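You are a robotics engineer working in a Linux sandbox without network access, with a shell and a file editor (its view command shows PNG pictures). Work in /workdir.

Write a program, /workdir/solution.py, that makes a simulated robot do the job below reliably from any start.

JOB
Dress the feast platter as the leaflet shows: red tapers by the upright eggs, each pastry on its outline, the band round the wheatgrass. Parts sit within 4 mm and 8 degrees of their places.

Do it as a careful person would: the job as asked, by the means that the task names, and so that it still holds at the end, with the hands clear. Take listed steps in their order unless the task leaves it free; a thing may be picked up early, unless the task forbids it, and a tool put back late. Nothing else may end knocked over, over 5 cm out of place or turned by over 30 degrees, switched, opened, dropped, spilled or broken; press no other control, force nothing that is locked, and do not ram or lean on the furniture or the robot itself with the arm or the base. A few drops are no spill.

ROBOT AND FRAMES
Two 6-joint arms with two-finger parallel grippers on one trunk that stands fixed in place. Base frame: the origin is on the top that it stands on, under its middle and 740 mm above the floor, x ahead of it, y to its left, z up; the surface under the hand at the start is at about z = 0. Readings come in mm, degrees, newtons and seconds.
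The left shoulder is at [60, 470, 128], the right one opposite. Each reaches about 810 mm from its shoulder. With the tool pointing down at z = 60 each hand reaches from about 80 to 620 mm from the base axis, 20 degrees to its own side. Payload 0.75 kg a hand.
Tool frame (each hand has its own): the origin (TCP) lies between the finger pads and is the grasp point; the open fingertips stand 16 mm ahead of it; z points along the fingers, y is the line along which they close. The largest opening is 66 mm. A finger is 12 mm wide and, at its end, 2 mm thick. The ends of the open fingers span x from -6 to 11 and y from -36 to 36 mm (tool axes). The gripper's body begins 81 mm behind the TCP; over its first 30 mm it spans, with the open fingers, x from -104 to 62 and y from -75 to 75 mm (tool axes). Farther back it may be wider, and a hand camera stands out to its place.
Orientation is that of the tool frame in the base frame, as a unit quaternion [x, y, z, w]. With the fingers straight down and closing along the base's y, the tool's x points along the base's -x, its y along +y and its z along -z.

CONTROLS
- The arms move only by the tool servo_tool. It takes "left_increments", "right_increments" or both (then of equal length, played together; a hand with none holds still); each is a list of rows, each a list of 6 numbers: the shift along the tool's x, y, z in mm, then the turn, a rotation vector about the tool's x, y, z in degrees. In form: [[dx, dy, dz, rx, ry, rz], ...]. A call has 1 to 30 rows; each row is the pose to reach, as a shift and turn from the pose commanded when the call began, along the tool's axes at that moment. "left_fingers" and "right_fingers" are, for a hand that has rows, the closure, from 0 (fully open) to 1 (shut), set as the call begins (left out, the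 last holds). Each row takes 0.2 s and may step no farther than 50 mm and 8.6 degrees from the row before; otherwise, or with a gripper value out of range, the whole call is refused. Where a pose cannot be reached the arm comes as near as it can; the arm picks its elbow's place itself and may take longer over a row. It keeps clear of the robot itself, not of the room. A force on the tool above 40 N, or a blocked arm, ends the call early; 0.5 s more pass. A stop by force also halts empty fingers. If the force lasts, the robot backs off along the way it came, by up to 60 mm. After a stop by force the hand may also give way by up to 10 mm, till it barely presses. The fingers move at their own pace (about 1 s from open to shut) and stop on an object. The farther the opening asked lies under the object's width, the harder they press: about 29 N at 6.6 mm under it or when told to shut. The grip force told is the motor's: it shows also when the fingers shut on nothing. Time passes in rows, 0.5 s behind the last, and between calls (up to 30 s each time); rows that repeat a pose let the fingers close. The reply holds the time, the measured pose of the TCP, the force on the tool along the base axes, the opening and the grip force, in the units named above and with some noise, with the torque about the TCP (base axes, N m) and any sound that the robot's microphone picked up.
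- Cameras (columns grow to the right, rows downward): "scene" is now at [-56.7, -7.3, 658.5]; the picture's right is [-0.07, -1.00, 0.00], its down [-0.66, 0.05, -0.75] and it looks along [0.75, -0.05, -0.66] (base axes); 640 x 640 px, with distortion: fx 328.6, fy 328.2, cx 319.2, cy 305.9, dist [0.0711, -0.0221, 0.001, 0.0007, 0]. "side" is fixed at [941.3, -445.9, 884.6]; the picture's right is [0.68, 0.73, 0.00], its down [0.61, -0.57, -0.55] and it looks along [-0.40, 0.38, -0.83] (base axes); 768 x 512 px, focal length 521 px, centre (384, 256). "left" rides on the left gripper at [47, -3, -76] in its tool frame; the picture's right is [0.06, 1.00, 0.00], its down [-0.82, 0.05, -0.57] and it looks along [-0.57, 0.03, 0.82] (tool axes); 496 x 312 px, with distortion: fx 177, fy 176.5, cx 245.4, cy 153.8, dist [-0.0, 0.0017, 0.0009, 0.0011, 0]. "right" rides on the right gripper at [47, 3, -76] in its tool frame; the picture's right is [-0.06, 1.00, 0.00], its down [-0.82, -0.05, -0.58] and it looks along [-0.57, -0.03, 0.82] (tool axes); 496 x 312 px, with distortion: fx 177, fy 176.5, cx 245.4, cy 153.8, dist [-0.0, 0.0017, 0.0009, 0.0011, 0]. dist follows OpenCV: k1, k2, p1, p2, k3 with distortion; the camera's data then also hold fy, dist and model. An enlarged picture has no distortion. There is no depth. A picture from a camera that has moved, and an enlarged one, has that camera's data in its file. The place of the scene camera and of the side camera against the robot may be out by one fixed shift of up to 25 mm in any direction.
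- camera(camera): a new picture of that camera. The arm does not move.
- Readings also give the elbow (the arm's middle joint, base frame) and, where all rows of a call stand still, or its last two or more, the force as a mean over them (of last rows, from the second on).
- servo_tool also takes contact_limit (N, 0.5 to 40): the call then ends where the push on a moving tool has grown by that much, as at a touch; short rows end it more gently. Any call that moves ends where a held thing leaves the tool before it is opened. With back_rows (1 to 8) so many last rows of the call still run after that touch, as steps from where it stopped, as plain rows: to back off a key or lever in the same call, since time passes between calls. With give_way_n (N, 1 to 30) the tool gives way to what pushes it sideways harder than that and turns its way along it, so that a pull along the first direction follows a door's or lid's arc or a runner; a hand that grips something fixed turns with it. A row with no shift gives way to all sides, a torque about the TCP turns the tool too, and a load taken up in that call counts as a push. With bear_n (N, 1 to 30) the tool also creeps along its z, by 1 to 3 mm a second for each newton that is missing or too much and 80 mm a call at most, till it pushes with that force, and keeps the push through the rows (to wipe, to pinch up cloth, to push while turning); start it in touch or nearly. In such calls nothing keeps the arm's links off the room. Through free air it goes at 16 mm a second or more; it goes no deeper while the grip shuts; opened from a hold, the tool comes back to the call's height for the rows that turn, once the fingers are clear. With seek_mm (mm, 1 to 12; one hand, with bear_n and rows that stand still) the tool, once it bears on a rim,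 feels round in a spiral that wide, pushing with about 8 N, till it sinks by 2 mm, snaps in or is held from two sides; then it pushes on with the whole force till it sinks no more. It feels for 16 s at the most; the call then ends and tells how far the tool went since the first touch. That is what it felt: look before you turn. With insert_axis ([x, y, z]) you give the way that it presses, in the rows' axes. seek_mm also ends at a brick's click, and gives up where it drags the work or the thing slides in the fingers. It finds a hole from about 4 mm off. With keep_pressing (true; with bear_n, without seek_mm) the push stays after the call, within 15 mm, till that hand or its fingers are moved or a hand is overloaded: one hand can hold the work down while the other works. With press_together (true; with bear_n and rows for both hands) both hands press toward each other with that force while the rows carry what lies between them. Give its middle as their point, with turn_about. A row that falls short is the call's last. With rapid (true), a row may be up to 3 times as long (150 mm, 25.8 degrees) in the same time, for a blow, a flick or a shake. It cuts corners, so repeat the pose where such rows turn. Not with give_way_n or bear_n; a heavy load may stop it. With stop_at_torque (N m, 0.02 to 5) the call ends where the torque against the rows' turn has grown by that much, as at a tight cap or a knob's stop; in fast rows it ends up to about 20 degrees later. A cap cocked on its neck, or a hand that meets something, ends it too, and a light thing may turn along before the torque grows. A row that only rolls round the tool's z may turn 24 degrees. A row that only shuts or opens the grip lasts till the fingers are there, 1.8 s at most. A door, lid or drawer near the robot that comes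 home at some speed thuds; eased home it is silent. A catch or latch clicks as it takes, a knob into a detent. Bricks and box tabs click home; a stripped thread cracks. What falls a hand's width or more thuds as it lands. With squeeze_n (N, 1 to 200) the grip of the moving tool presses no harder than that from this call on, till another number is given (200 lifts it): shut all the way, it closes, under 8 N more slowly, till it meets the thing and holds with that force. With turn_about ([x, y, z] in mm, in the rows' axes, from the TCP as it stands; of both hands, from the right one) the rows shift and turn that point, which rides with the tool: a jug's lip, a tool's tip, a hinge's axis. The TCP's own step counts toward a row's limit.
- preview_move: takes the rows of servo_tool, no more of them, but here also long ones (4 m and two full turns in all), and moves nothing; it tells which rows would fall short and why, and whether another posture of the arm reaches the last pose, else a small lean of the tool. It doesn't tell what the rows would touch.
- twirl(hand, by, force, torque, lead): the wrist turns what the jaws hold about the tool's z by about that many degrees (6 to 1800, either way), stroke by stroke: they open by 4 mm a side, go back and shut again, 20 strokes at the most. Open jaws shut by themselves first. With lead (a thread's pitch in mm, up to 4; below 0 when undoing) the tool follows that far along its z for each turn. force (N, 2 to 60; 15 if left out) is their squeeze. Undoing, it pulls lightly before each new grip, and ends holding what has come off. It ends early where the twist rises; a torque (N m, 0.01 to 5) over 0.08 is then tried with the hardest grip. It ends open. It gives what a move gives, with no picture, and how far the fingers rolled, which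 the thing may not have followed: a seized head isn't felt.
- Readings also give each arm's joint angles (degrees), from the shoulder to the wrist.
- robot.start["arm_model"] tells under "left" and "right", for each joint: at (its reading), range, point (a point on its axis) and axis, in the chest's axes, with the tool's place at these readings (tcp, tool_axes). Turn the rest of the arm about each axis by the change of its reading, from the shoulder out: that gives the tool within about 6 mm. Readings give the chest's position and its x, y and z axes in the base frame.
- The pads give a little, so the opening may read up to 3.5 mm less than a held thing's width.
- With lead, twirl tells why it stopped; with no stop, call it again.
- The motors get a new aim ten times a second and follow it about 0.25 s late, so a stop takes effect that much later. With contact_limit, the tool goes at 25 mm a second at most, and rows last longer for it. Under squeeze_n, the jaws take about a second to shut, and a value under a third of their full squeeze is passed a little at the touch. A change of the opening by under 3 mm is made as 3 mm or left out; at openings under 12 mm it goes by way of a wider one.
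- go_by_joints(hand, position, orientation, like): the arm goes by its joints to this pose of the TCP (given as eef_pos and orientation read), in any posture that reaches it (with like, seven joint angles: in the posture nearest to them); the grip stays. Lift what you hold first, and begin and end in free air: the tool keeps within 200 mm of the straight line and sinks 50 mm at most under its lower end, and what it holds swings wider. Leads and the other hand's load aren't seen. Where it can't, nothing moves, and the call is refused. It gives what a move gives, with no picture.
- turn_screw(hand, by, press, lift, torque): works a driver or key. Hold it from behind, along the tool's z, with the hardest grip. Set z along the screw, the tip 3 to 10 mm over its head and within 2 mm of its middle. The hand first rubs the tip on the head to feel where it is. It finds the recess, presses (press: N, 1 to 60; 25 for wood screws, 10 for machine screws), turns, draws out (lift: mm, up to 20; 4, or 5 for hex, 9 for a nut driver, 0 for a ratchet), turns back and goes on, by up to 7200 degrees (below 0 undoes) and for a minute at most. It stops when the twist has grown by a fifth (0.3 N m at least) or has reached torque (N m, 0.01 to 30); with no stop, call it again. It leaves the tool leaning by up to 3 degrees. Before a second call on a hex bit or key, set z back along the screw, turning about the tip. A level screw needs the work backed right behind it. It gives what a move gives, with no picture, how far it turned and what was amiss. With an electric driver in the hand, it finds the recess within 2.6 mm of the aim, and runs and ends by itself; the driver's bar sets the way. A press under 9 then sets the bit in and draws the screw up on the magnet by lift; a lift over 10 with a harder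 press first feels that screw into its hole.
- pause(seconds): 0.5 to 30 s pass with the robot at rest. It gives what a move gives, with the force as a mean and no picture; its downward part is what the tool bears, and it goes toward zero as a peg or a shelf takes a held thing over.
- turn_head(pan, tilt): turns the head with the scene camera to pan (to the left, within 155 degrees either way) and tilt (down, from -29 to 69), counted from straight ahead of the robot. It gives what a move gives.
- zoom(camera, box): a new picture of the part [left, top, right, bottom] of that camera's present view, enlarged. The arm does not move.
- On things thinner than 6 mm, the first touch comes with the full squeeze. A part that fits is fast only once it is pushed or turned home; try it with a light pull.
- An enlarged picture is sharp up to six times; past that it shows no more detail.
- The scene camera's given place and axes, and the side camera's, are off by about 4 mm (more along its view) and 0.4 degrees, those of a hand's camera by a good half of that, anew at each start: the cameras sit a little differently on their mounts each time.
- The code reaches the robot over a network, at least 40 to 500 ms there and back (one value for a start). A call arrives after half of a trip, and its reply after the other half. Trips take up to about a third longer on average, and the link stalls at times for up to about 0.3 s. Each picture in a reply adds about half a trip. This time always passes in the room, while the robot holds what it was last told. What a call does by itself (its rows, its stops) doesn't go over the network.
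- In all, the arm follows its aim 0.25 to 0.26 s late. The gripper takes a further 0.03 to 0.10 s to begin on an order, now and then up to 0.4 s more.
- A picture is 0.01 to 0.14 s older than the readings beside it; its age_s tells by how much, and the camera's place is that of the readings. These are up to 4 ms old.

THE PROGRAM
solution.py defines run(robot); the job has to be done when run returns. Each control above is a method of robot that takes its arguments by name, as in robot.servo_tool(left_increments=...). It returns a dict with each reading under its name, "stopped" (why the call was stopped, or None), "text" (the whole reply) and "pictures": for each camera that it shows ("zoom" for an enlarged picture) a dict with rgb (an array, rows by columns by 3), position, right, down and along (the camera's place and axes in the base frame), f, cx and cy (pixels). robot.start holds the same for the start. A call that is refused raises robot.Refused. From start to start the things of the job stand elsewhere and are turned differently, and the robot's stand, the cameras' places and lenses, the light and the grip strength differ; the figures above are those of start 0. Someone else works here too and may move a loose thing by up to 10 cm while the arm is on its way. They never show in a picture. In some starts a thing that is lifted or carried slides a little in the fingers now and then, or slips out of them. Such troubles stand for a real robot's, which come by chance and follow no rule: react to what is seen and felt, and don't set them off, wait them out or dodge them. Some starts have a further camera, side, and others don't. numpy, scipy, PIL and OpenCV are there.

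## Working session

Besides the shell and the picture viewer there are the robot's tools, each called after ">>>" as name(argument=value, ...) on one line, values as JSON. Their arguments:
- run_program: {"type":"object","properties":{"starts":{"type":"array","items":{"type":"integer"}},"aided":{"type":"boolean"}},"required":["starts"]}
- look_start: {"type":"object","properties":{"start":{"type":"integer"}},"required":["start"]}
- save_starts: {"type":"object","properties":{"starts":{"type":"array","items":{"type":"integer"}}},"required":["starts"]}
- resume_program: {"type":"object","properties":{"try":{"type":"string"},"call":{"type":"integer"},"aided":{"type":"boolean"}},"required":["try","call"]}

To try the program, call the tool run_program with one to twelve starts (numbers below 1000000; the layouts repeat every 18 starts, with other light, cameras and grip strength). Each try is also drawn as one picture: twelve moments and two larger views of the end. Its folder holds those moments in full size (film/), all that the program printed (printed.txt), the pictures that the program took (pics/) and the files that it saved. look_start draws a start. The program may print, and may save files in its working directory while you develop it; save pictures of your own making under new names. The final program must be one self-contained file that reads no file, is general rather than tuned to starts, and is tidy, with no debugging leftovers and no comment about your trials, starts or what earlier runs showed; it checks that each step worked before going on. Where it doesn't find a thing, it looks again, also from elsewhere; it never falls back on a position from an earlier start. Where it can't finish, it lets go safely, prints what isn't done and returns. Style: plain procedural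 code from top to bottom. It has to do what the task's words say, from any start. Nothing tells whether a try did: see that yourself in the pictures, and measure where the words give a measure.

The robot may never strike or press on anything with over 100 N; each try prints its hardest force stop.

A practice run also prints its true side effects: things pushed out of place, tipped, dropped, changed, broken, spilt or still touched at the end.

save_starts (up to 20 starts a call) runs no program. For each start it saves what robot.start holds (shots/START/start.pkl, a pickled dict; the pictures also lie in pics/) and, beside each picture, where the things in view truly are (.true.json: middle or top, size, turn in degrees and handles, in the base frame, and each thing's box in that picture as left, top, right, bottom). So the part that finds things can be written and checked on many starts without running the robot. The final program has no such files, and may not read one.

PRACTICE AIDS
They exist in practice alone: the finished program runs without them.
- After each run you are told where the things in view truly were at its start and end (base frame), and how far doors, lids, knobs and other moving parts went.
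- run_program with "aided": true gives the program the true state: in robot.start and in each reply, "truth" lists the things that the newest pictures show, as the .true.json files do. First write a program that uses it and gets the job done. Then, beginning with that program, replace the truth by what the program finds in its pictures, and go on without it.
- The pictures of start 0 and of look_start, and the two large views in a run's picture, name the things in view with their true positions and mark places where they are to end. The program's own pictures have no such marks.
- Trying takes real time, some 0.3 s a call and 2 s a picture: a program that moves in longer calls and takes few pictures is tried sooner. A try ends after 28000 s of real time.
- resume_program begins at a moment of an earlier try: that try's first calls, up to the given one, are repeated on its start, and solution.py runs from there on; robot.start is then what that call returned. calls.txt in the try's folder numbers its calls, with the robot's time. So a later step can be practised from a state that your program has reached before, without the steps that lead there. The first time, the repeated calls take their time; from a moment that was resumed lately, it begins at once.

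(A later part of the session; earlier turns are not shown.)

View /tmp/m.png

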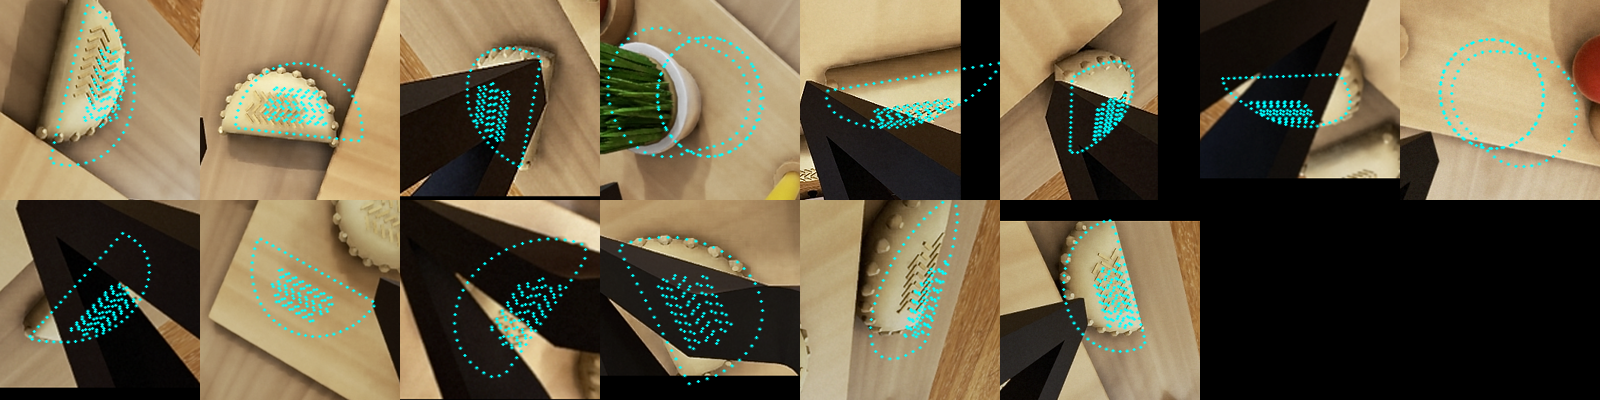

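```bash
cd /workdir; wc -l src/*.py; cat src/p1_base.py
```

```text
  283 src/p1_base.py
  194 src/p2_see.py
  156 src/p3a_models.py
  170 src/p3b_fit.py
  301 src/p3c_world.py
  146 src/p4_move.py
   83 src/p5_calib.py
 1333 total
"""Dress the feast platter: wheatgrass, band, tapers, eggs, pakhlava, shekerbura.

Neither arm reaches the far side of the platter, so both hands turn it by its rim
between placements and turn it back at the end. Units are mm and degrees.
"""
import itertools

import cv2
import numpy as np
from numpy.lib.stride_tricks import sliding_window_view
from scipy.spatial import ConvexHull
from scipy.spatial.transform import Rotation

inv, norm = np.linalg.inv, np.linalg.norm
HANDS = ("left", "right")
OTHER = {"left": "right", "right": "left"}
ARM = {}
LENS = {}
WORLD = {}


class Trouble(Exception):
    """A step did not work."""


# ---------------------------------------------------------------- geometry

def frame(position=(0, 0, 0), rotation=np.eye(3)):
    position, rotation = np.asarray(position, float), np.asarray(rotation, float)
    pose = np.zeros(np.broadcast_shapes(position.shape[:-1], rotation.shape[:-2]) + (4, 4))
    pose[..., :3, :3], pose[..., :3, 3], pose[..., 3, 3] = rotation, position, 1
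    return pose


def turn(axis, angle):
    angle = np.radians(angle)
    k = "xyz".index(axis)
    i, j = (k + 1) % 3, (k + 2) % 3
    pose = np.zeros(np.shape(angle) + (4, 4))
    pose[..., k, k] = pose[..., 3, 3] = 1
    pose[..., i, i] = pose[..., j, j] = np.cos(angle)
    pose[..., j, i], pose[..., i, j] = np.sin(angle), -np.sin(angle)
    return pose


def shift(x=0.0, y=0.0, z=0.0):
    return frame(np.stack(np.broadcast_arrays(x, y, z), -1))


def to_row(pose):
    return np.r_[pose[:3, 3], Rotation.from_matrix(pose[:3, :3]).as_rotvec(degrees=True)]


def from_row(row):
    return frame(row[:3], Rotation.from_rotvec(row[3:], degrees=True).as_matrix())


def apply(pose, points):
    return np.asarray(points, float) @ pose[:3, :3].T + pose[:3, 3]


def unit(vectors):
    return vectors / np.maximum(norm(vectors, axis=-1, keepdims=True), 1e-9)


def wrap(angle, period=360):
    return (angle + period / 2) % period - period / 2


def heading(vector):
    return np.degrees(np.arctan2(vector[..., 1], vector[..., 0]))


def angle_between(a, b):
    return np.degrees(np.arccos(np.clip(np.sum(unit(np.asarray(a)) * unit(np.asarray(b)), -1), -1, 1)))


def circle(radius, height, count):
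    angles = np.arange(count) * 2 * np.pi / count
    return np.c_[radius * np.cos(angles), radius * np.sin(angles), np.full(count, float(height))]


def jacobian(function, count, step=1e-3):
    value = function(np.zeros(count))
    return value, np.array([(function(step * e) - value) / step for e in np.eye(count)]).T


def pointing_down(position, yaw=0.0, lean=0.0, azimuth=0.0):
    """Tool pose whose fingers point down, tipped by lean towards the azimuth."""
    return (frame(position) @ turn("z", azimuth) @ turn("y", -np.asarray(lean))
            @ turn("z", np.subtract(yaw, azimuth)) @ turn("y", 180))


# ---------------------------------------------------------------- the arms' kinematics

SIDE = {"left": -1.0, "right": 1.0}
SHOULDER = {"left": np.array([60.0, 470, 128]), "right": np.array([60.0, -470, 128])}
UPPER_ARM, FOREARM, HAND_LENGTH = np.hypot(60, 300), 300.0, 199.7
ELBOW_SET = np.degrees(np.arctan2(60, 300))
JOINT_LOW = np.array([-120, -60, 26, -125, 12, -168])
JOINT_HIGH = np.array([120, 67, 150, 125, 122, 168])


def links(hand, q):
    """Frames of the six joints and of the tool, as the robot reckons them."""
    side, q = SIDE[hand], np.asarray(q)
    steps = (frame(SHOULDER[hand]) @ turn("z", side * q[..., 0]), turn("y", q[..., 1]),
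             shift(60, 0, 300) @ turn("y", q[..., 2]), turn("z", side * q[..., 3]),
             shift(z=FOREARM) @ turn("y", q[..., 4]), turn("z", side * q[..., 5]), shift(z=HAND_LENGTH))
    return list(itertools.accumulate(steps, np.matmul))


def link_angles(hand, pose):
    """The inverse of links; out of reach the elbow comes out straight."""
    side = SIDE[hand]
    wrist = pose[..., :3, 3] - HAND_LENGTH * pose[..., :3, 2] - SHOULDER[hand]
    azimuth, span = heading(wrist), np.minimum(norm(wrist, axis=-1), UPPER_ARM + FOREARM - 1e-6)
    bend = np.degrees(np.arccos((span ** 2 - UPPER_ARM ** 2 - FOREARM ** 2) / (2 * UPPER_ARM * FOREARM)))
    inner = np.degrees(np.arccos((span ** 2 + UPPER_ARM ** 2 - FOREARM ** 2) / (2 * UPPER_ARM * span)))
    upper = angle_between(wrist, [0, 0, 1]) - inner
    rest = turn("y", -upper - bend) @ turn("z", -azimuth) @ pose
    return np.stack([side * azimuth, upper - ELBOW_SET, bend + ELBOW_SET, side * heading(rest[..., :, 2]),
                     np.degrees(np.arccos(np.clip(rest[..., 2, 2], -1, 1))),
                     side * np.degrees(np.arctan2(rest[..., 2, 1], -rest[..., 2, 0]))], -1)


def tool_at(hand, q):
    """Where the tool truly is at these joint readings."""
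    return ARM[hand]["base"] @ links(hand, q + ARM[hand]["offsets"])[-1]


def joints_for(hand, pose):
    return link_angles(hand, inv(ARM[hand]["base"]) @ pose) - ARM[hand]["offsets"]


def joint_margin(hand, q):
    """How many degrees the posture is inside the range that is worked in."""
    straight = q[..., 2] + ARM[hand]["offsets"][2] - JOINT_LOW[2] + 3
    return np.minimum(np.minimum(q - JOINT_LOW, JOINT_HIGH - q).min(-1), straight)


def tool(hand):
    return tool_at(hand, ARM[hand]["q"])


# ---------------------------------------------------------------- moving soft joints

FRICTION = np.array([0.15, 0.78, 0.43, 0.2, 0.17, 0.14])
SAG = np.array([0, 1.15, 0.3, 0.55, 0.22, 0])


def reading_pose(reply, hand):
    return frame(reply[hand + "_eef_pos"], Rotation.from_quat(reply[hand + "_orientation"]).as_matrix())


def note(reply):
    for hand in HANDS:
        ARM[hand].update(q=link_angles(hand, reading_pose(reply, hand)), gap=reply[hand + "_finger_gap"],
                         angles=np.delete(reply[hand + "_joint angles"], 2))
    return reply


def lag_terms(hand, q, way):
    """Per joint: a constant, its share of the weight and its direction of travel."""
    parts = links(hand, q)
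    weights = {1: ((20, 0, 206), 0.8), 2: ((0, 0, 170), 0.8), 5: ((-15, 0, 55), 0.85)}
    load = np.zeros(6)
    for joint, axis in ((1, parts[1][:3, 1]), (2, parts[2][:3, 1]), (3, SIDE[hand] * parts[3][:3, 2]),
                        (4, parts[4][:3, 1])):
        for link, (centre, mass) in weights.items():
            if link >= joint:
                lever = apply(parts[link], centre) - parts[joint][:3, 3]
                load[joint] += np.cross(lever, [0, 0, -mass]) @ axis
    return np.c_[np.ones(6), load / [1, 850, 400, 50, 50, 1], way]


def learn_lag(hand, aim, way):
    """Update the model of how far each joint comes to rest from its command."""
    arm = ARM[hand]
    terms = lag_terms(hand, arm["q"], way)
    for j in np.nonzero(way)[0]:
        surprise = aim[j] - arm["q"][j] - terms[j] @ arm["lag"][j]
        spread = arm["lag_spread"][j] + np.diag([0.015, 0.005, 0.005]) ** 2
        gain = spread @ terms[j] / (terms[j] @ spread @ terms[j] + (0.1 + 0.3 * FRICTION[j]) ** 2)
        arm["lag"][j] += gain * np.clip(surprise, -1, 1)
        arm["lag_spread"][j] = spread - np.outer(gain, terms[j] @ spread)


def anchor(robot, hand):
    """Tell the arm a pose outright, so that later increments count from a known command."""
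    arm = ARM[hand]
    arm["sent"] = links(hand, arm["q"] + np.sum(lag_terms(hand, arm["q"], np.zeros(6)) * arm["lag"], 1))[-1]
    note(robot.go_by_joints(hand=hand, position=arm["sent"][:3, 3].tolist(),
                            orientation=Rotation.from_matrix(arm["sent"][:3, :3]).as_quat().tolist(),
                            like=np.insert(arm["angles"], 2, 0).tolist()))


def commands(hand, path):
    """Poses to command so that the joints follow the path in spite of sag and friction."""
    arm = ARM[hand]
    rest, way, poses = arm["q"].copy(), np.zeros(6), []
    for q in path:
        moving = np.abs(q - rest) > 0.04
        way, rest = np.where(moving, np.sign(q - rest), way), np.where(moving, q, rest)
        aim = q + np.sum(lag_terms(hand, q, way) * arm["lag"], 1)
        poses.append(links(hand, aim)[-1])
    travelled = np.abs(path[-1] - [arm["q"], *path][max(0, len(path) - 4)]) > 0.5
    return poses, aim, way * travelled


def play(robot, poses, **options):
    """Command a list of poses for each hand, together; returns why it stopped, if it did."""
    rows = {hand: [ARM[hand]["sent"]] for hand in poses}
    for k in range(max(map(len, poses.values())) + 1):
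        steps = {hand: to_row(inv(rows[hand][-1]) @ poses[hand][min(k, len(poses[hand]) - 1)]) for hand in poses}
        pieces = 1 + int(max(max(norm(step[:3]) / 48, norm(step[3:]) / 8.4) for step in steps.values()))
        for hand in poses:
            rows[hand] += [rows[hand][-1] @ from_row(steps[hand] * (n + 1) / pieces) for n in range(pieces)]
    for first in range(1, len(rows[hand]), 30):
        batch = {hand: rows[hand][first:first + 30] for hand in poses}
        reply = note(robot.servo_tool(**options, **{
            hand + "_increments": [to_row(inv(ARM[hand]["sent"]) @ pose).tolist() for pose in batch[hand]]
            for hand in poses}))
        for hand in poses:
            ARM[hand]["sent"] = reading_pose(reply, hand) if reply["stopped"] else batch[hand][-1]
        if reply["stopped"]:
            return reply["stopped"]
    return None


def drive(robot, paths, free=True, **options):
    """Follow a list of joint postures with each hand; returns why it stopped, if it did."""
    plans = {hand: commands(hand, path) for hand, path in paths.items()}
    stopped = play(robot, {hand: plans[hand][0] for hand in paths}, **options)
    if free and not stopped:
        for hand in paths:
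            learn_lag(hand, *plans[hand][1:])
    return stopped


def line(hand, start, end, pace, spin=5.0):
    """Joint postures along a straight move, at most pace mm and spin degrees a row."""
    step = to_row(inv(start) @ end)
    count = 1 + int(max(norm(step[:3]) / pace, norm(step[3:]) / spin))
    return list(joints_for(hand, np.array([start @ from_row(step * (k + 1) / count) for k in range(count)])))


def settle(robot, hand, pose, point=(0, 0, 0), sideways=0.8, upright=1.3, tries=5):
    """Trim the tool till a point on it is where the pose puts it; returns the error that is left.

    Small errors are taken up by elbow and wrist, which stick less than the shoulder.
    """
    arm = ARM[hand]
    for attempt in range(tries + 1):
        def misfit(change):
            now = tool_at(hand, arm["q"] + change)
            return np.r_[apply(now, point) - apply(pose, point), to_row(inv(pose) @ now)[3:] * [0.3, 0.3, 1]]
        error, slope = jacobian(misfit, 6)
        if attempt == tries or (norm(error[:2]) < sideways and abs(error[2]) < upright and norm(error[3:]) < 1):
            return error[:3]
        used = np.arange(6) >= (0 if norm(error[:3]) > 5 or norm(error[3:5]) > 0.6 else 2)
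        change = np.zeros(6)
        change[used] = -np.linalg.lstsq(slope[:, used], error, rcond=None)[0]
        way = np.sign(change) * (np.abs(change) > 0.05)
        middle = np.sum(lag_terms(hand, arm["q"], np.zeros(6)) * arm["lag"], 1)
        pull = link_angles(hand, arm["sent"]) - arm["q"] - middle
        friction = np.maximum(arm["lag"][:, 2], FRICTION)
        pull = np.where(way == 0, 0.5 * pull, way * np.clip(way * pull, 0.5 * friction, 1.6 * friction))
        stopped = play(robot, {hand: [links(hand, arm["q"] + middle + pull + 0.8 * change)[-1]]})
        if stopped:
            raise Trouble(f"the {hand} hand was stopped: {stopped}")


def closure(gap):
    return float(np.clip(1 - gap / 66, 0, 1))


def fingers(robot, gaps, squeeze=None, rows=5):
    """Set the opening of one or both hands while the arms stand still."""
    options = {} if squeeze is None else {"squeeze_n": squeeze}
    for hand, gap in gaps.items():
        options.update({hand + "_increments": [[0.0] * 6] * rows, hand + "_fingers": closure(gap)})
    return note(robot.servo_tool(**options))["stopped"]
```

```bash
cd /workdir; cat src/p2_see.py src/p3a_models.py
```

```text
# ---------------------------------------------------------------- pictures

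def given_pose(picture):
    axes = np.array([picture["right"], picture["down"], picture["along"]], float).T
    return frame(picture["position"], Rotation.from_matrix(axes).as_matrix())


def camera_pose(camera):
    return WORLD["scene"] if camera == "scene" else tool(camera) @ ARM[camera]["mount"]


def project(view, points):
    local = apply(inv(view["pose"]), points)
    return local[..., :2] / np.maximum(local[..., 2:], 1) * view["f"] + view["centre"]


def rays(view, pixels):
    local = (np.asarray(pixels, float) - view["centre"]) / view["f"]
    return unit(np.concatenate([local, np.ones(local.shape[:-1] + (1,))], -1) @ view["pose"][:3, :3].T)


def at_height(view, pixels, height):
    """The points at that height which the pixels show."""
    ray, eye = rays(view, pixels), view["pose"][:3, 3]
    return eye + ray * (height - eye[2]) / np.minimum(ray[..., 2:], -1e-3)


def sample(image, pixels):
    """Interpolated values at the pixels, not-a-number outside the picture."""
    flat = pixels.reshape(-1, 2).astype(np.float32) - 0.5
    grid = np.pad(flat, ((0, 1000 - len(flat) % 1000), (0, 0))).reshape(-1, 1000, 2)
    values = cv2.remap(image, grid[..., 0], grid[..., 1], cv2.INTER_LINEAR, borderValue=(np.nan,) * 4)
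    return values.reshape((-1,) + image.shape[2:])[:len(flat)].reshape(pixels.shape[:-1] + image.shape[2:])


def look(robot, camera, points=None):
    """An enlarged picture that takes in the given points, or the whole view."""
    lens = LENS[camera]
    size = np.array(lens["rgb"].shape[1::-1], float)
    middle, part = size / 2, 1.0
    if points is not None:
        local = apply(inv(camera_pose(camera)), points)
        flat = np.clip(local[:, :2] / np.maximum(local[:, 2:], 10), -1.6, 1.6)
        k1, k2 = np.asarray(lens.get("dist", (0, 0)))[:2]
        square = np.sum(flat ** 2, 1, keepdims=True)
        pixels = np.clip(flat * (1 + k1 * square + k2 * square ** 2) * lens["f"] + [lens["cx"], lens["cy"]], 0, size)
        part = np.clip(np.max(np.ptp(pixels, axis=0) / size), 1 / 6, 1)
        middle = np.clip((pixels.min(0) + pixels.max(0)) / 2, part * size / 2, size - part * size / 2)
    box = np.r_[middle - part * size / 2, middle + part * size / 2].round().astype(int).tolist()
    return as_view(camera, robot.zoom(camera=camera, box=box)["pictures"]["zoom"])


def as_view(camera, picture):
    view = dict(camera=camera, image=picture["rgb"].astype(np.float32) * LENS[camera]["gain"], f=picture["f"],
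                centre=np.array([picture["cx"], picture["cy"]]), pose=WORLD["scene"], arms=arm_bodies(camera))
    if camera != "scene":
        view["q"] = link_angles(camera, given_pose(picture) @ inv(ARM[camera]["given_mount"]))
        view["tool"] = tool_at(camera, view["q"])
        view["pose"] = view["tool"] @ ARM[camera]["mount"]
    return view


def around(centre, radius, low=0.0, high=0.0):
    """Points that span an upright cylinder, to aim a picture at."""
    return np.vstack([circle(radius, low, 12), circle(radius, high, 12)]) + [centre[0], centre[1], 0]


def top_view(view, centre, half, height, scale):
    """The picture laid flat at a height: columns run along x, rows along y."""
    ticks = np.arange(-half, half + scale / 2, scale)
    x, y = np.meshgrid(centre[0] + ticks, centre[1] + ticks)
    return sample(view["image"], project(view, np.stack([x, y, np.full(x.shape, height)], -1)))


def edge_points(corners, spacing):
    """Points along a closed anticlockwise outline, and its outward normals there."""
    points, normals = [], []
    for a, b in zip(corners, np.roll(corners, -1, 0)):
        count = max(1, int(norm(b - a) / spacing))
        points += [a + (b - a) * (k + 0.5) / count for k in range(count)]
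        normals += [unit(np.r_[b[1] - a[1], a[0] - b[0], np.zeros(len(a) - 2)])] * count
    return np.array(points), np.array(normals)


def peak_offset(score, offsets):
    """Where each row of scores peaks, between the samples, and how high."""
    k = np.argmax(score[:, 1:-1], 1) + 1
    before, top, after = (score[np.arange(len(k)), k + n] for n in (-1, 0, 1))
    nudge = np.clip(0.5 * (before - after) / np.minimum(before - 2 * top + after, -1e-6), -1, 1)
    return offsets[k] + nudge * (offsets[1] - offsets[0]), top, k


# ---------------------------------------------------------------- the platter

FLOOR = 4.0
DIAMOND_MARK = np.array([[86.2, 0, 0], [122, -21.8, 0], [157.8, 0, 0], [122, 21.8, 0]])
MOON_MARK = np.array([[105.6 + 39 * np.cos(a), 37.3 * np.sin(a), 0] for a in np.radians(np.arange(-90, 91, 7.5))])
MARKS = ([apply(turn("z", a), DIAMOND_MARK) for a in range(30, 360, 60)]
         + [apply(turn("z", a), MOON_MARK) for a in range(0, 360, 120)])
MARK_POINTS, MARK_NORMALS = (np.vstack(part) for part in zip(*[edge_points(mark, 2.5) for mark in MARKS]))


def warmth(colours):
    """Nought on white and grey, high on copper."""
    return (colours[..., 0] - colours[..., 2]) / (colours[..., 0] + colours[..., 2] + 10)


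def mark_edges(view, platter, reach):
    """Find the white outlines' edges near where they are expected."""
    points, normals = apply(platter, MARK_POINTS), MARK_NORMALS @ platter[:3, :3].T
    pixels = project(view, points)
    along = unit(project(view, points + np.cross([0, 0, 0.5], normals)) - pixels)
    across = along[:, ::-1] * [1, -1]
    across *= np.sign(np.sum(across * (project(view, points + 0.5 * normals) - pixels), 1))[:, None]
    offsets = np.arange(-reach - 3, reach + 3.01, 0.5)
    colours = np.nan_to_num(sample(view["image"], pixels[:, None] + across[:, None] * offsets[:, None]))
    warm, lit = warmth(colours), colours[..., 0] > 45
    step = warm[:, 12:] - warm[:, :-12]
    fitting = (warm[:, :-12] < 0.2) & (step > 0.09) & lit[:, :-12] & lit[:, 12:]
    drop = colours[:, 5:-7, 2] - colours[:, 7:-5, 2]
    found, strength, k = peak_offset(drop * cv2.dilate(np.uint8(fitting), np.ones((1, 3))), offsets[6:-6])
    good = (strength > 12) & fitting[np.arange(len(k)), k]
    glare = colours[np.arange(len(k)), k + 12, 2] / (colours[np.arange(len(k)), k, 2] + 1)
    return good, pixels + across * found[:, None], across, np.clip(glare, 0, 1.2)


def fit_marks(view, platter, spread, reaches):
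    """Adjust the platter's pose to one picture; returns it, its information and the edges that agree."""
    start, bias = platter, np.zeros(3)
    prior = np.diag(1 / np.r_[spread, 0.3, 0.3, 1.0] ** 2)
    for reach in reaches:
        good, found, across, glare = mark_edges(view, platter, reach)
        if good.sum() < 12:
            return start, prior[:6, :6], 0
        for _ in range(3):
            def misfit(change):
                wider, blur, shine = bias + change[6:]
                pixels = project(view, apply(platter @ from_row(change[:6]), MARK_POINTS + wider * MARK_NORMALS))
                return (np.sum((pixels - found) * across, 1) + blur + shine * glare)[good]
            error, slope = jacobian(misfit, 9)
            weight = 1 / (0.3 * (1 + (4 * error / reach) ** 2)) ** 2
            information = slope.T @ (slope * weight[:, None]) + prior
            gone = np.r_[to_row(inv(start) @ platter), bias]
            change = -np.linalg.solve(information, slope.T @ (weight * error) + prior @ gone)
            platter, bias = platter @ from_row(change[:6]), bias + change[6:]
    return platter, inv(inv(information)[:6, :6]), int(np.sum(np.abs(error) < 0.8))


def search_platter(view, centre, half, yaws):
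    """The platter's rough pose, by matching its pattern over a wide area."""
    image = np.nan_to_num(top_view(view, centre, half + 180, FLOOR, 3))
    lit, warm = np.float32(image[..., 0] > 45), np.clip(warmth(image), 0.03, 0.55)
    weight = cv2.GaussianBlur(lit, (0, 0), 9) + 1e-3
    flat = lit * (cv2.GaussianBlur(warm * lit, (0, 0), 9) / weight - warm)
    flat /= np.sqrt(cv2.GaussianBlur(flat ** 2, (0, 0), 9) / weight) + 0.05
    best = (-np.inf, None)
    for yaw in yaws:
        pattern = np.zeros((121, 121), np.float32)
        cv2.circle(pattern, (60, 60), 59, 0.4, -1)
        cv2.circle(pattern, (60, 60), 55, -0.4, -1)
        for mark in MARKS:
            cv2.fillPoly(pattern, [np.int32((apply(turn("z", yaw), mark)[:, :2] / 3 + 60) * 16)], 1.0, shift=4)
        _, score, _, at = cv2.minMaxLoc(cv2.matchTemplate(flat, pattern, cv2.TM_CCORR))
        if score > best[0]:
            best = (score, shift(*(np.asarray(centre[:2]) - half + 3 * np.array(at)), FLOOR) @ turn("z", yaw))
    return best[1]


def balance(camera, view, platter):
    """Set the camera's colour gains so that the outlines come out an even white."""
    colours = sample(view["image"], project(view, apply(platter, MARK_POINTS - 5 * MARK_NORMALS)))
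    colours = colours[(warmth(colours) < 0.25) & (colours[:, 0] > 60)]
    LENS[camera]["gain"] = LENS[camera]["gain"] * np.float32(200 / np.median(colours, 0))


def level_world(robot):
    """Find the platter and correct the scene camera's pose so that the platter lies level on the table."""
    centre = np.array([510.0, 0])
    for half in (180, 300):
        view = look(robot, "scene", around(centre, half + 150))
        platter = search_platter(view, centre, half, range(-60, 60, 3))
        view = look(robot, "scene", around(platter[:3, 3], 185))
        platter, _, count = fit_marks(view, platter, [10, 10, 20, 1, 1, 3], (16, 10, 6, 3))
        if count > 150:
            break
    else:
        raise Trouble("the platter was not found")
    balance("scene", view, platter)
    view = look(robot, "scene", around(platter[:3, 3], 170))
    platter = fit_marks(view, platter, [10, 10, 20, 1, 1, 3], (4, 2, 2))[0]
    level = shift(*platter[:2, 3], FLOOR) @ turn("z", heading(platter[:3, 0]))
    WORLD.update(scene=level @ inv(platter) @ WORLD["scene"], platter=level)


# ---------------------------------------------------------------- what the things look like

def saturation(colours):
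    return (colours[..., 0] - colours[..., 2]) / (colours[..., 0] + 12)


def hue(colours):
    """Nought on red and grey, one on yellow."""
    return (colours[..., 1] - colours[..., 2]) / np.maximum(colours[..., 0] - colours[..., 2], 0.14 * colours[..., 0] + 8)


def ramp(values, low, high):
    return np.clip((values - low) / (high - low), 0, 1)


def redness(colours):
    return ramp((colours[..., 0] - 2.6 * colours[..., 1] + 1.6 * colours[..., 2]) / (colours[..., 0] + 20), 0.05, 0.4)


def not_red(colours):
    return 1 - redness(colours)


def yellowness(colours):
    return ramp(saturation(colours), 0.45, 0.7) * ramp(hue(colours), 0.55, 0.68) * ramp(hue(colours), 1.15, 0.95)


def greenness(colours):
    """High on grass, half as high on the soil under it."""
    green = (colours[..., 1] - np.maximum(colours[..., 0], colours[..., 2])) / (colours[..., 1] + 8)
    return 0.6 * ramp(green, -0.05, 0.15) + 0.6 * ramp(colours[..., 2], 110, 35)


def whiteness(colours):
    return 1.5 * ramp(np.abs(saturation(colours)), 0.45, 0.08) * ramp(colours[..., 0], 40, 80)


def bakedness(colours):
    return ramp(saturation(colours), 0.42, 0.66) * ramp(hue(colours), 0.1, 0.22) * ramp(hue(colours), 0.72, 0.62)


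def glaze(colours):
    return ramp(colours[..., 0] - colours[..., 2], 50, 140) * ramp(hue(colours), 0.66, 0.56) * ramp(hue(colours), 0.2, 0.3)


def paleness(colours):
    return ramp(saturation(colours), 0.68, 0.42) * ramp(colours[..., 0], 40, 80)


def creaminess(colours):
    return 8 * np.clip(hue(colours), 0.45, 0.8) * (colours[..., 0] > colours[..., 1])


def darkness(colours):
    return -2.5 * np.log(np.maximum(colours[..., 2], 0) + 10)


def copper(colours):
    return ramp(saturation(colours), 0.42, 0.62)


def lathe(profile, count=32):
    return np.vstack([circle(radius, height, count) for radius, height in profile])


def box(xs, ys, zs):
    return np.array(list(itertools.product(xs, ys, zs)), float)


def balls(centres, radius):
    return np.c_[centres, np.full(len(centres), float(radius))]


def part(points, tint, count=None, depth=2.5, normals=None):
    """A convex body, or with normals a flat mark, whose tint is stronger inside its outline than outside."""
    return dict(points=points, tint=tint, count=count or len(points), depth=depth, normals=normals)


def model(parts, cover, solid=None, **facts):
    """Parts are what is seen of a thing, cover is the balls that others keep clear of, solid what hides others."""
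    solid = [parts[0]["points"]] if solid is None else solid
    body = np.vstack(solid)
    ways = np.vstack([unit(lathe([(1, -1), (1, 0), (1, 1)], 12)), [[0, 0, -1], [0, 0, 1]]])
    return dict(parts=parts, balls=np.vstack(cover), body=body, middle=(body.min(0) + body.max(0)) / 2,
                radius=norm(np.ptp(body, axis=0)) / 2, hulls=[np.c_[ways, -(ways @ p.T).max(1)] for p in solid], **facts)


def herringbone():
    points, normals = [], []
    for row, slope, count in ((-6, 1, 8), (0, -1, 8), (6, 1, 6)):
        along, across = unit(np.array([[5, 4 * slope, 0], [-4 * slope, 5, 0]]))
        for y, run, side in itertools.product(np.arange(count) * 4 - 2 * count + 2, (-1.7, 1.7), (-1, 1)):
            points.append([row, y, 20.2] + run * along + 0.7 * side * across)
            normals.append(side * across)
    return part(np.array(points), darkness, depth=0.65, normals=np.array(normals))


def taper_model(tint):
    stick = lathe([(5.8, 0), (5.8, 79.2), (3.1, 86.5)], 16)
    return model([part(stick, tint, 48), part(stick[16:], tint, 24)],
                 [balls(box([0], [0], range(4, 90, 6)), 6.7)], count=3, hand="right", width=12)


LATITUDES = np.radians(np.linspace(-90, 90, 21))
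EGG = lathe(zip(20.3 * np.cos(LATITUDES) * (1 - 0.06 * np.sin(LATITUDES)),
                np.maximum(25.8 + 27.1 * np.sin(LATITUDES), 0)), 24)
POT, GRASS = lathe([(23.5, 0), (28.5, 31.5), (28.5, 34)]), lathe([(23.2, 34.5), (22.5, 87.5)], 24)
DIAMOND = edge_points(np.array([[33.0, 0, 0], [0, 20, 0], [-33, 0, 0], [0, -20, 0]]), 4.5)[0]
PRISM = np.vstack([[[33, 0, z], [0, 20, z], [-33, 0, z], [0, -20, z]] for z in (0.0, 20)])
HALF_DISC = np.array([[35.7 * np.cos(a) - 15, 34.7 * np.sin(a), 0] for a in LATITUDES])
DOME = np.vstack([HALF_DISC * scale + [x, 0, z] for scale, x, z in ((1, 0, 11), (0.82, -0.8, 16.5), (0.58, -1, 20))])
CRUST = edge_points(HALF_DISC[::2] * 0.92, 4.5)[0]
SHEET = np.array([[x, y, z] for x, z in ((0, 0), (-144, 263), (-149, 261)) for y in (-210, 210)], float)
STAND = edge_points(np.array([[0.0, -210, 2], [0, 210, 2], [-190, 210, 2], [-190, -210, 2]]), 8)
BOARD_TOP, BOARD_HALF = 10.0, np.array([144.0, 119.0])
PLATE = lathe([(161, -FLOOR), (167.7, 12)], 72)
KINDS = {
    "pot": model([part(GRASS, greenness, 48), part(POT[32:], whiteness, 48), part(POT, whiteness, 32)],
                 [balls(lathe([(19.5, 6), (21, 14), (22.5, 22), (23, 29)], 20), 6),
                  balls(lathe([(12, z) for z in (44, 55, 66, 77, 88)], 8), 12.5)], [POT, GRASS],
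                 count=1, hand="right", width=57),
    "band": model([part(lathe([(28.25, 0), (28.25, 15.6)]), redness, 64, 1.7),
                   *[part(circle(24.8, z, 32), not_red, 24, 1.7) for z in (0, 15.6)]],
                  [balls(lathe([(24.8, 4), (24.8, 12.5)], 30), 4)], count=1, hand="right", width=56.5),
    "red taper": taper_model(redness),
    "yellow taper": taper_model(yellowness),
    "egg": model([part(EGG, redness, 64)], [[[0, 0, 19, 19.7], [0, 0, 24, 21.2], [0, 0, 31, 19.3], [0, 0, 37.5, 15.7]]],
                 count=3, hand="right", width=42),
    "pakhlava": model([part(PRISM, bakedness, 48), part(PRISM[4:], glaze, 32),
                       part(lathe([(5.2, 21), (5.7, 23.5), (2, 27)], 12), paleness, 24)],
                      [balls(np.vstack([DIAMOND * 0.88 + [0, 0, z] for z in (5, 12, 18)]), 2.8), [[0, 0, 16, 12]]],
                      count=6, hand="left", width=34.2),
    "shekerbura": model([herringbone(), part(DOME, creaminess, 48)],
                        [balls(np.vstack([CRUST + [0, 0, 5], CRUST + [0, 0, 12], CRUST * 0.7 + [0, 0, 18]]), 3.4),
                         balls(box([1], [-12, 0, 12], [10]), 11)], [np.vstack([HALF_DISC, DOME])],
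                        count=3, hand="left", width=36),
    "cup": model([], [balls(lathe([(21.5, 6), (21.5, 16.5)], 22), 4)], [lathe([(25, 0), (25, 20)], 12)]),
    "holder": model([], [balls(circle(8, 7.5, 8), 5)], [lathe([(12, 0), (12, 12)], 12)]),
    "ring": model([], [balls(lathe([(20.5, 8), (20.5, 17.5)], 24), 3)], [lathe([(23.5, 0), (23.5, 20)], 12)]),
    "socket": model([], [balls(lathe([(6.5, 7), (6.5, 13)], 8), 3.5)], [lathe([(9.5, 0), (9.5, 16)], 12)]),
    "platter": model([part(PLATE, copper, 120), part(MARK_POINTS[::2], whiteness, None, 2.5, MARK_NORMALS[::2])],
                     [balls(circle(165, 9.5, 190), 3), balls(circle(26.5, 4, 24), 3.5)], [PLATE * [1, 1, 0]]),
    "board": model([part(box(BOARD_HALF[0] * np.array([-1, 1]), [-BOARD_HALF[1], BOARD_HALF[1]], [BOARD_TOP]),
                         creaminess, 160, 3)], [np.zeros((0, 4))]),
    "leaflet": model([part(STAND[0][STAND[0][:, 0] < -15], whiteness, None, 3, STAND[1][STAND[0][:, 0] < -15])],
                     [balls(box([-146 * t], range(-195, 200, 26), [263 * t]), 20) for t in np.linspace(0.03, 0.96, 12)],
                     [SHEET]),
    "tea things": model([], [balls(box([-150, -110, -70], range(215, 400, 40), [35]), 45),
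                             balls(box([-150], range(250, 400, 30), [80]), 40),
                             balls(box(range(20, 230, 35), range(215, 400, 35), [5]), 32)],
                        [box([-190, -30], [160, 400], [0, 10])]),
}
LOOSE = ("pot", "red taper", "yellow taper", "band", "egg", "pakhlava", "shekerbura")
PASTRIES = ("pakhlava", "shekerbura")
```

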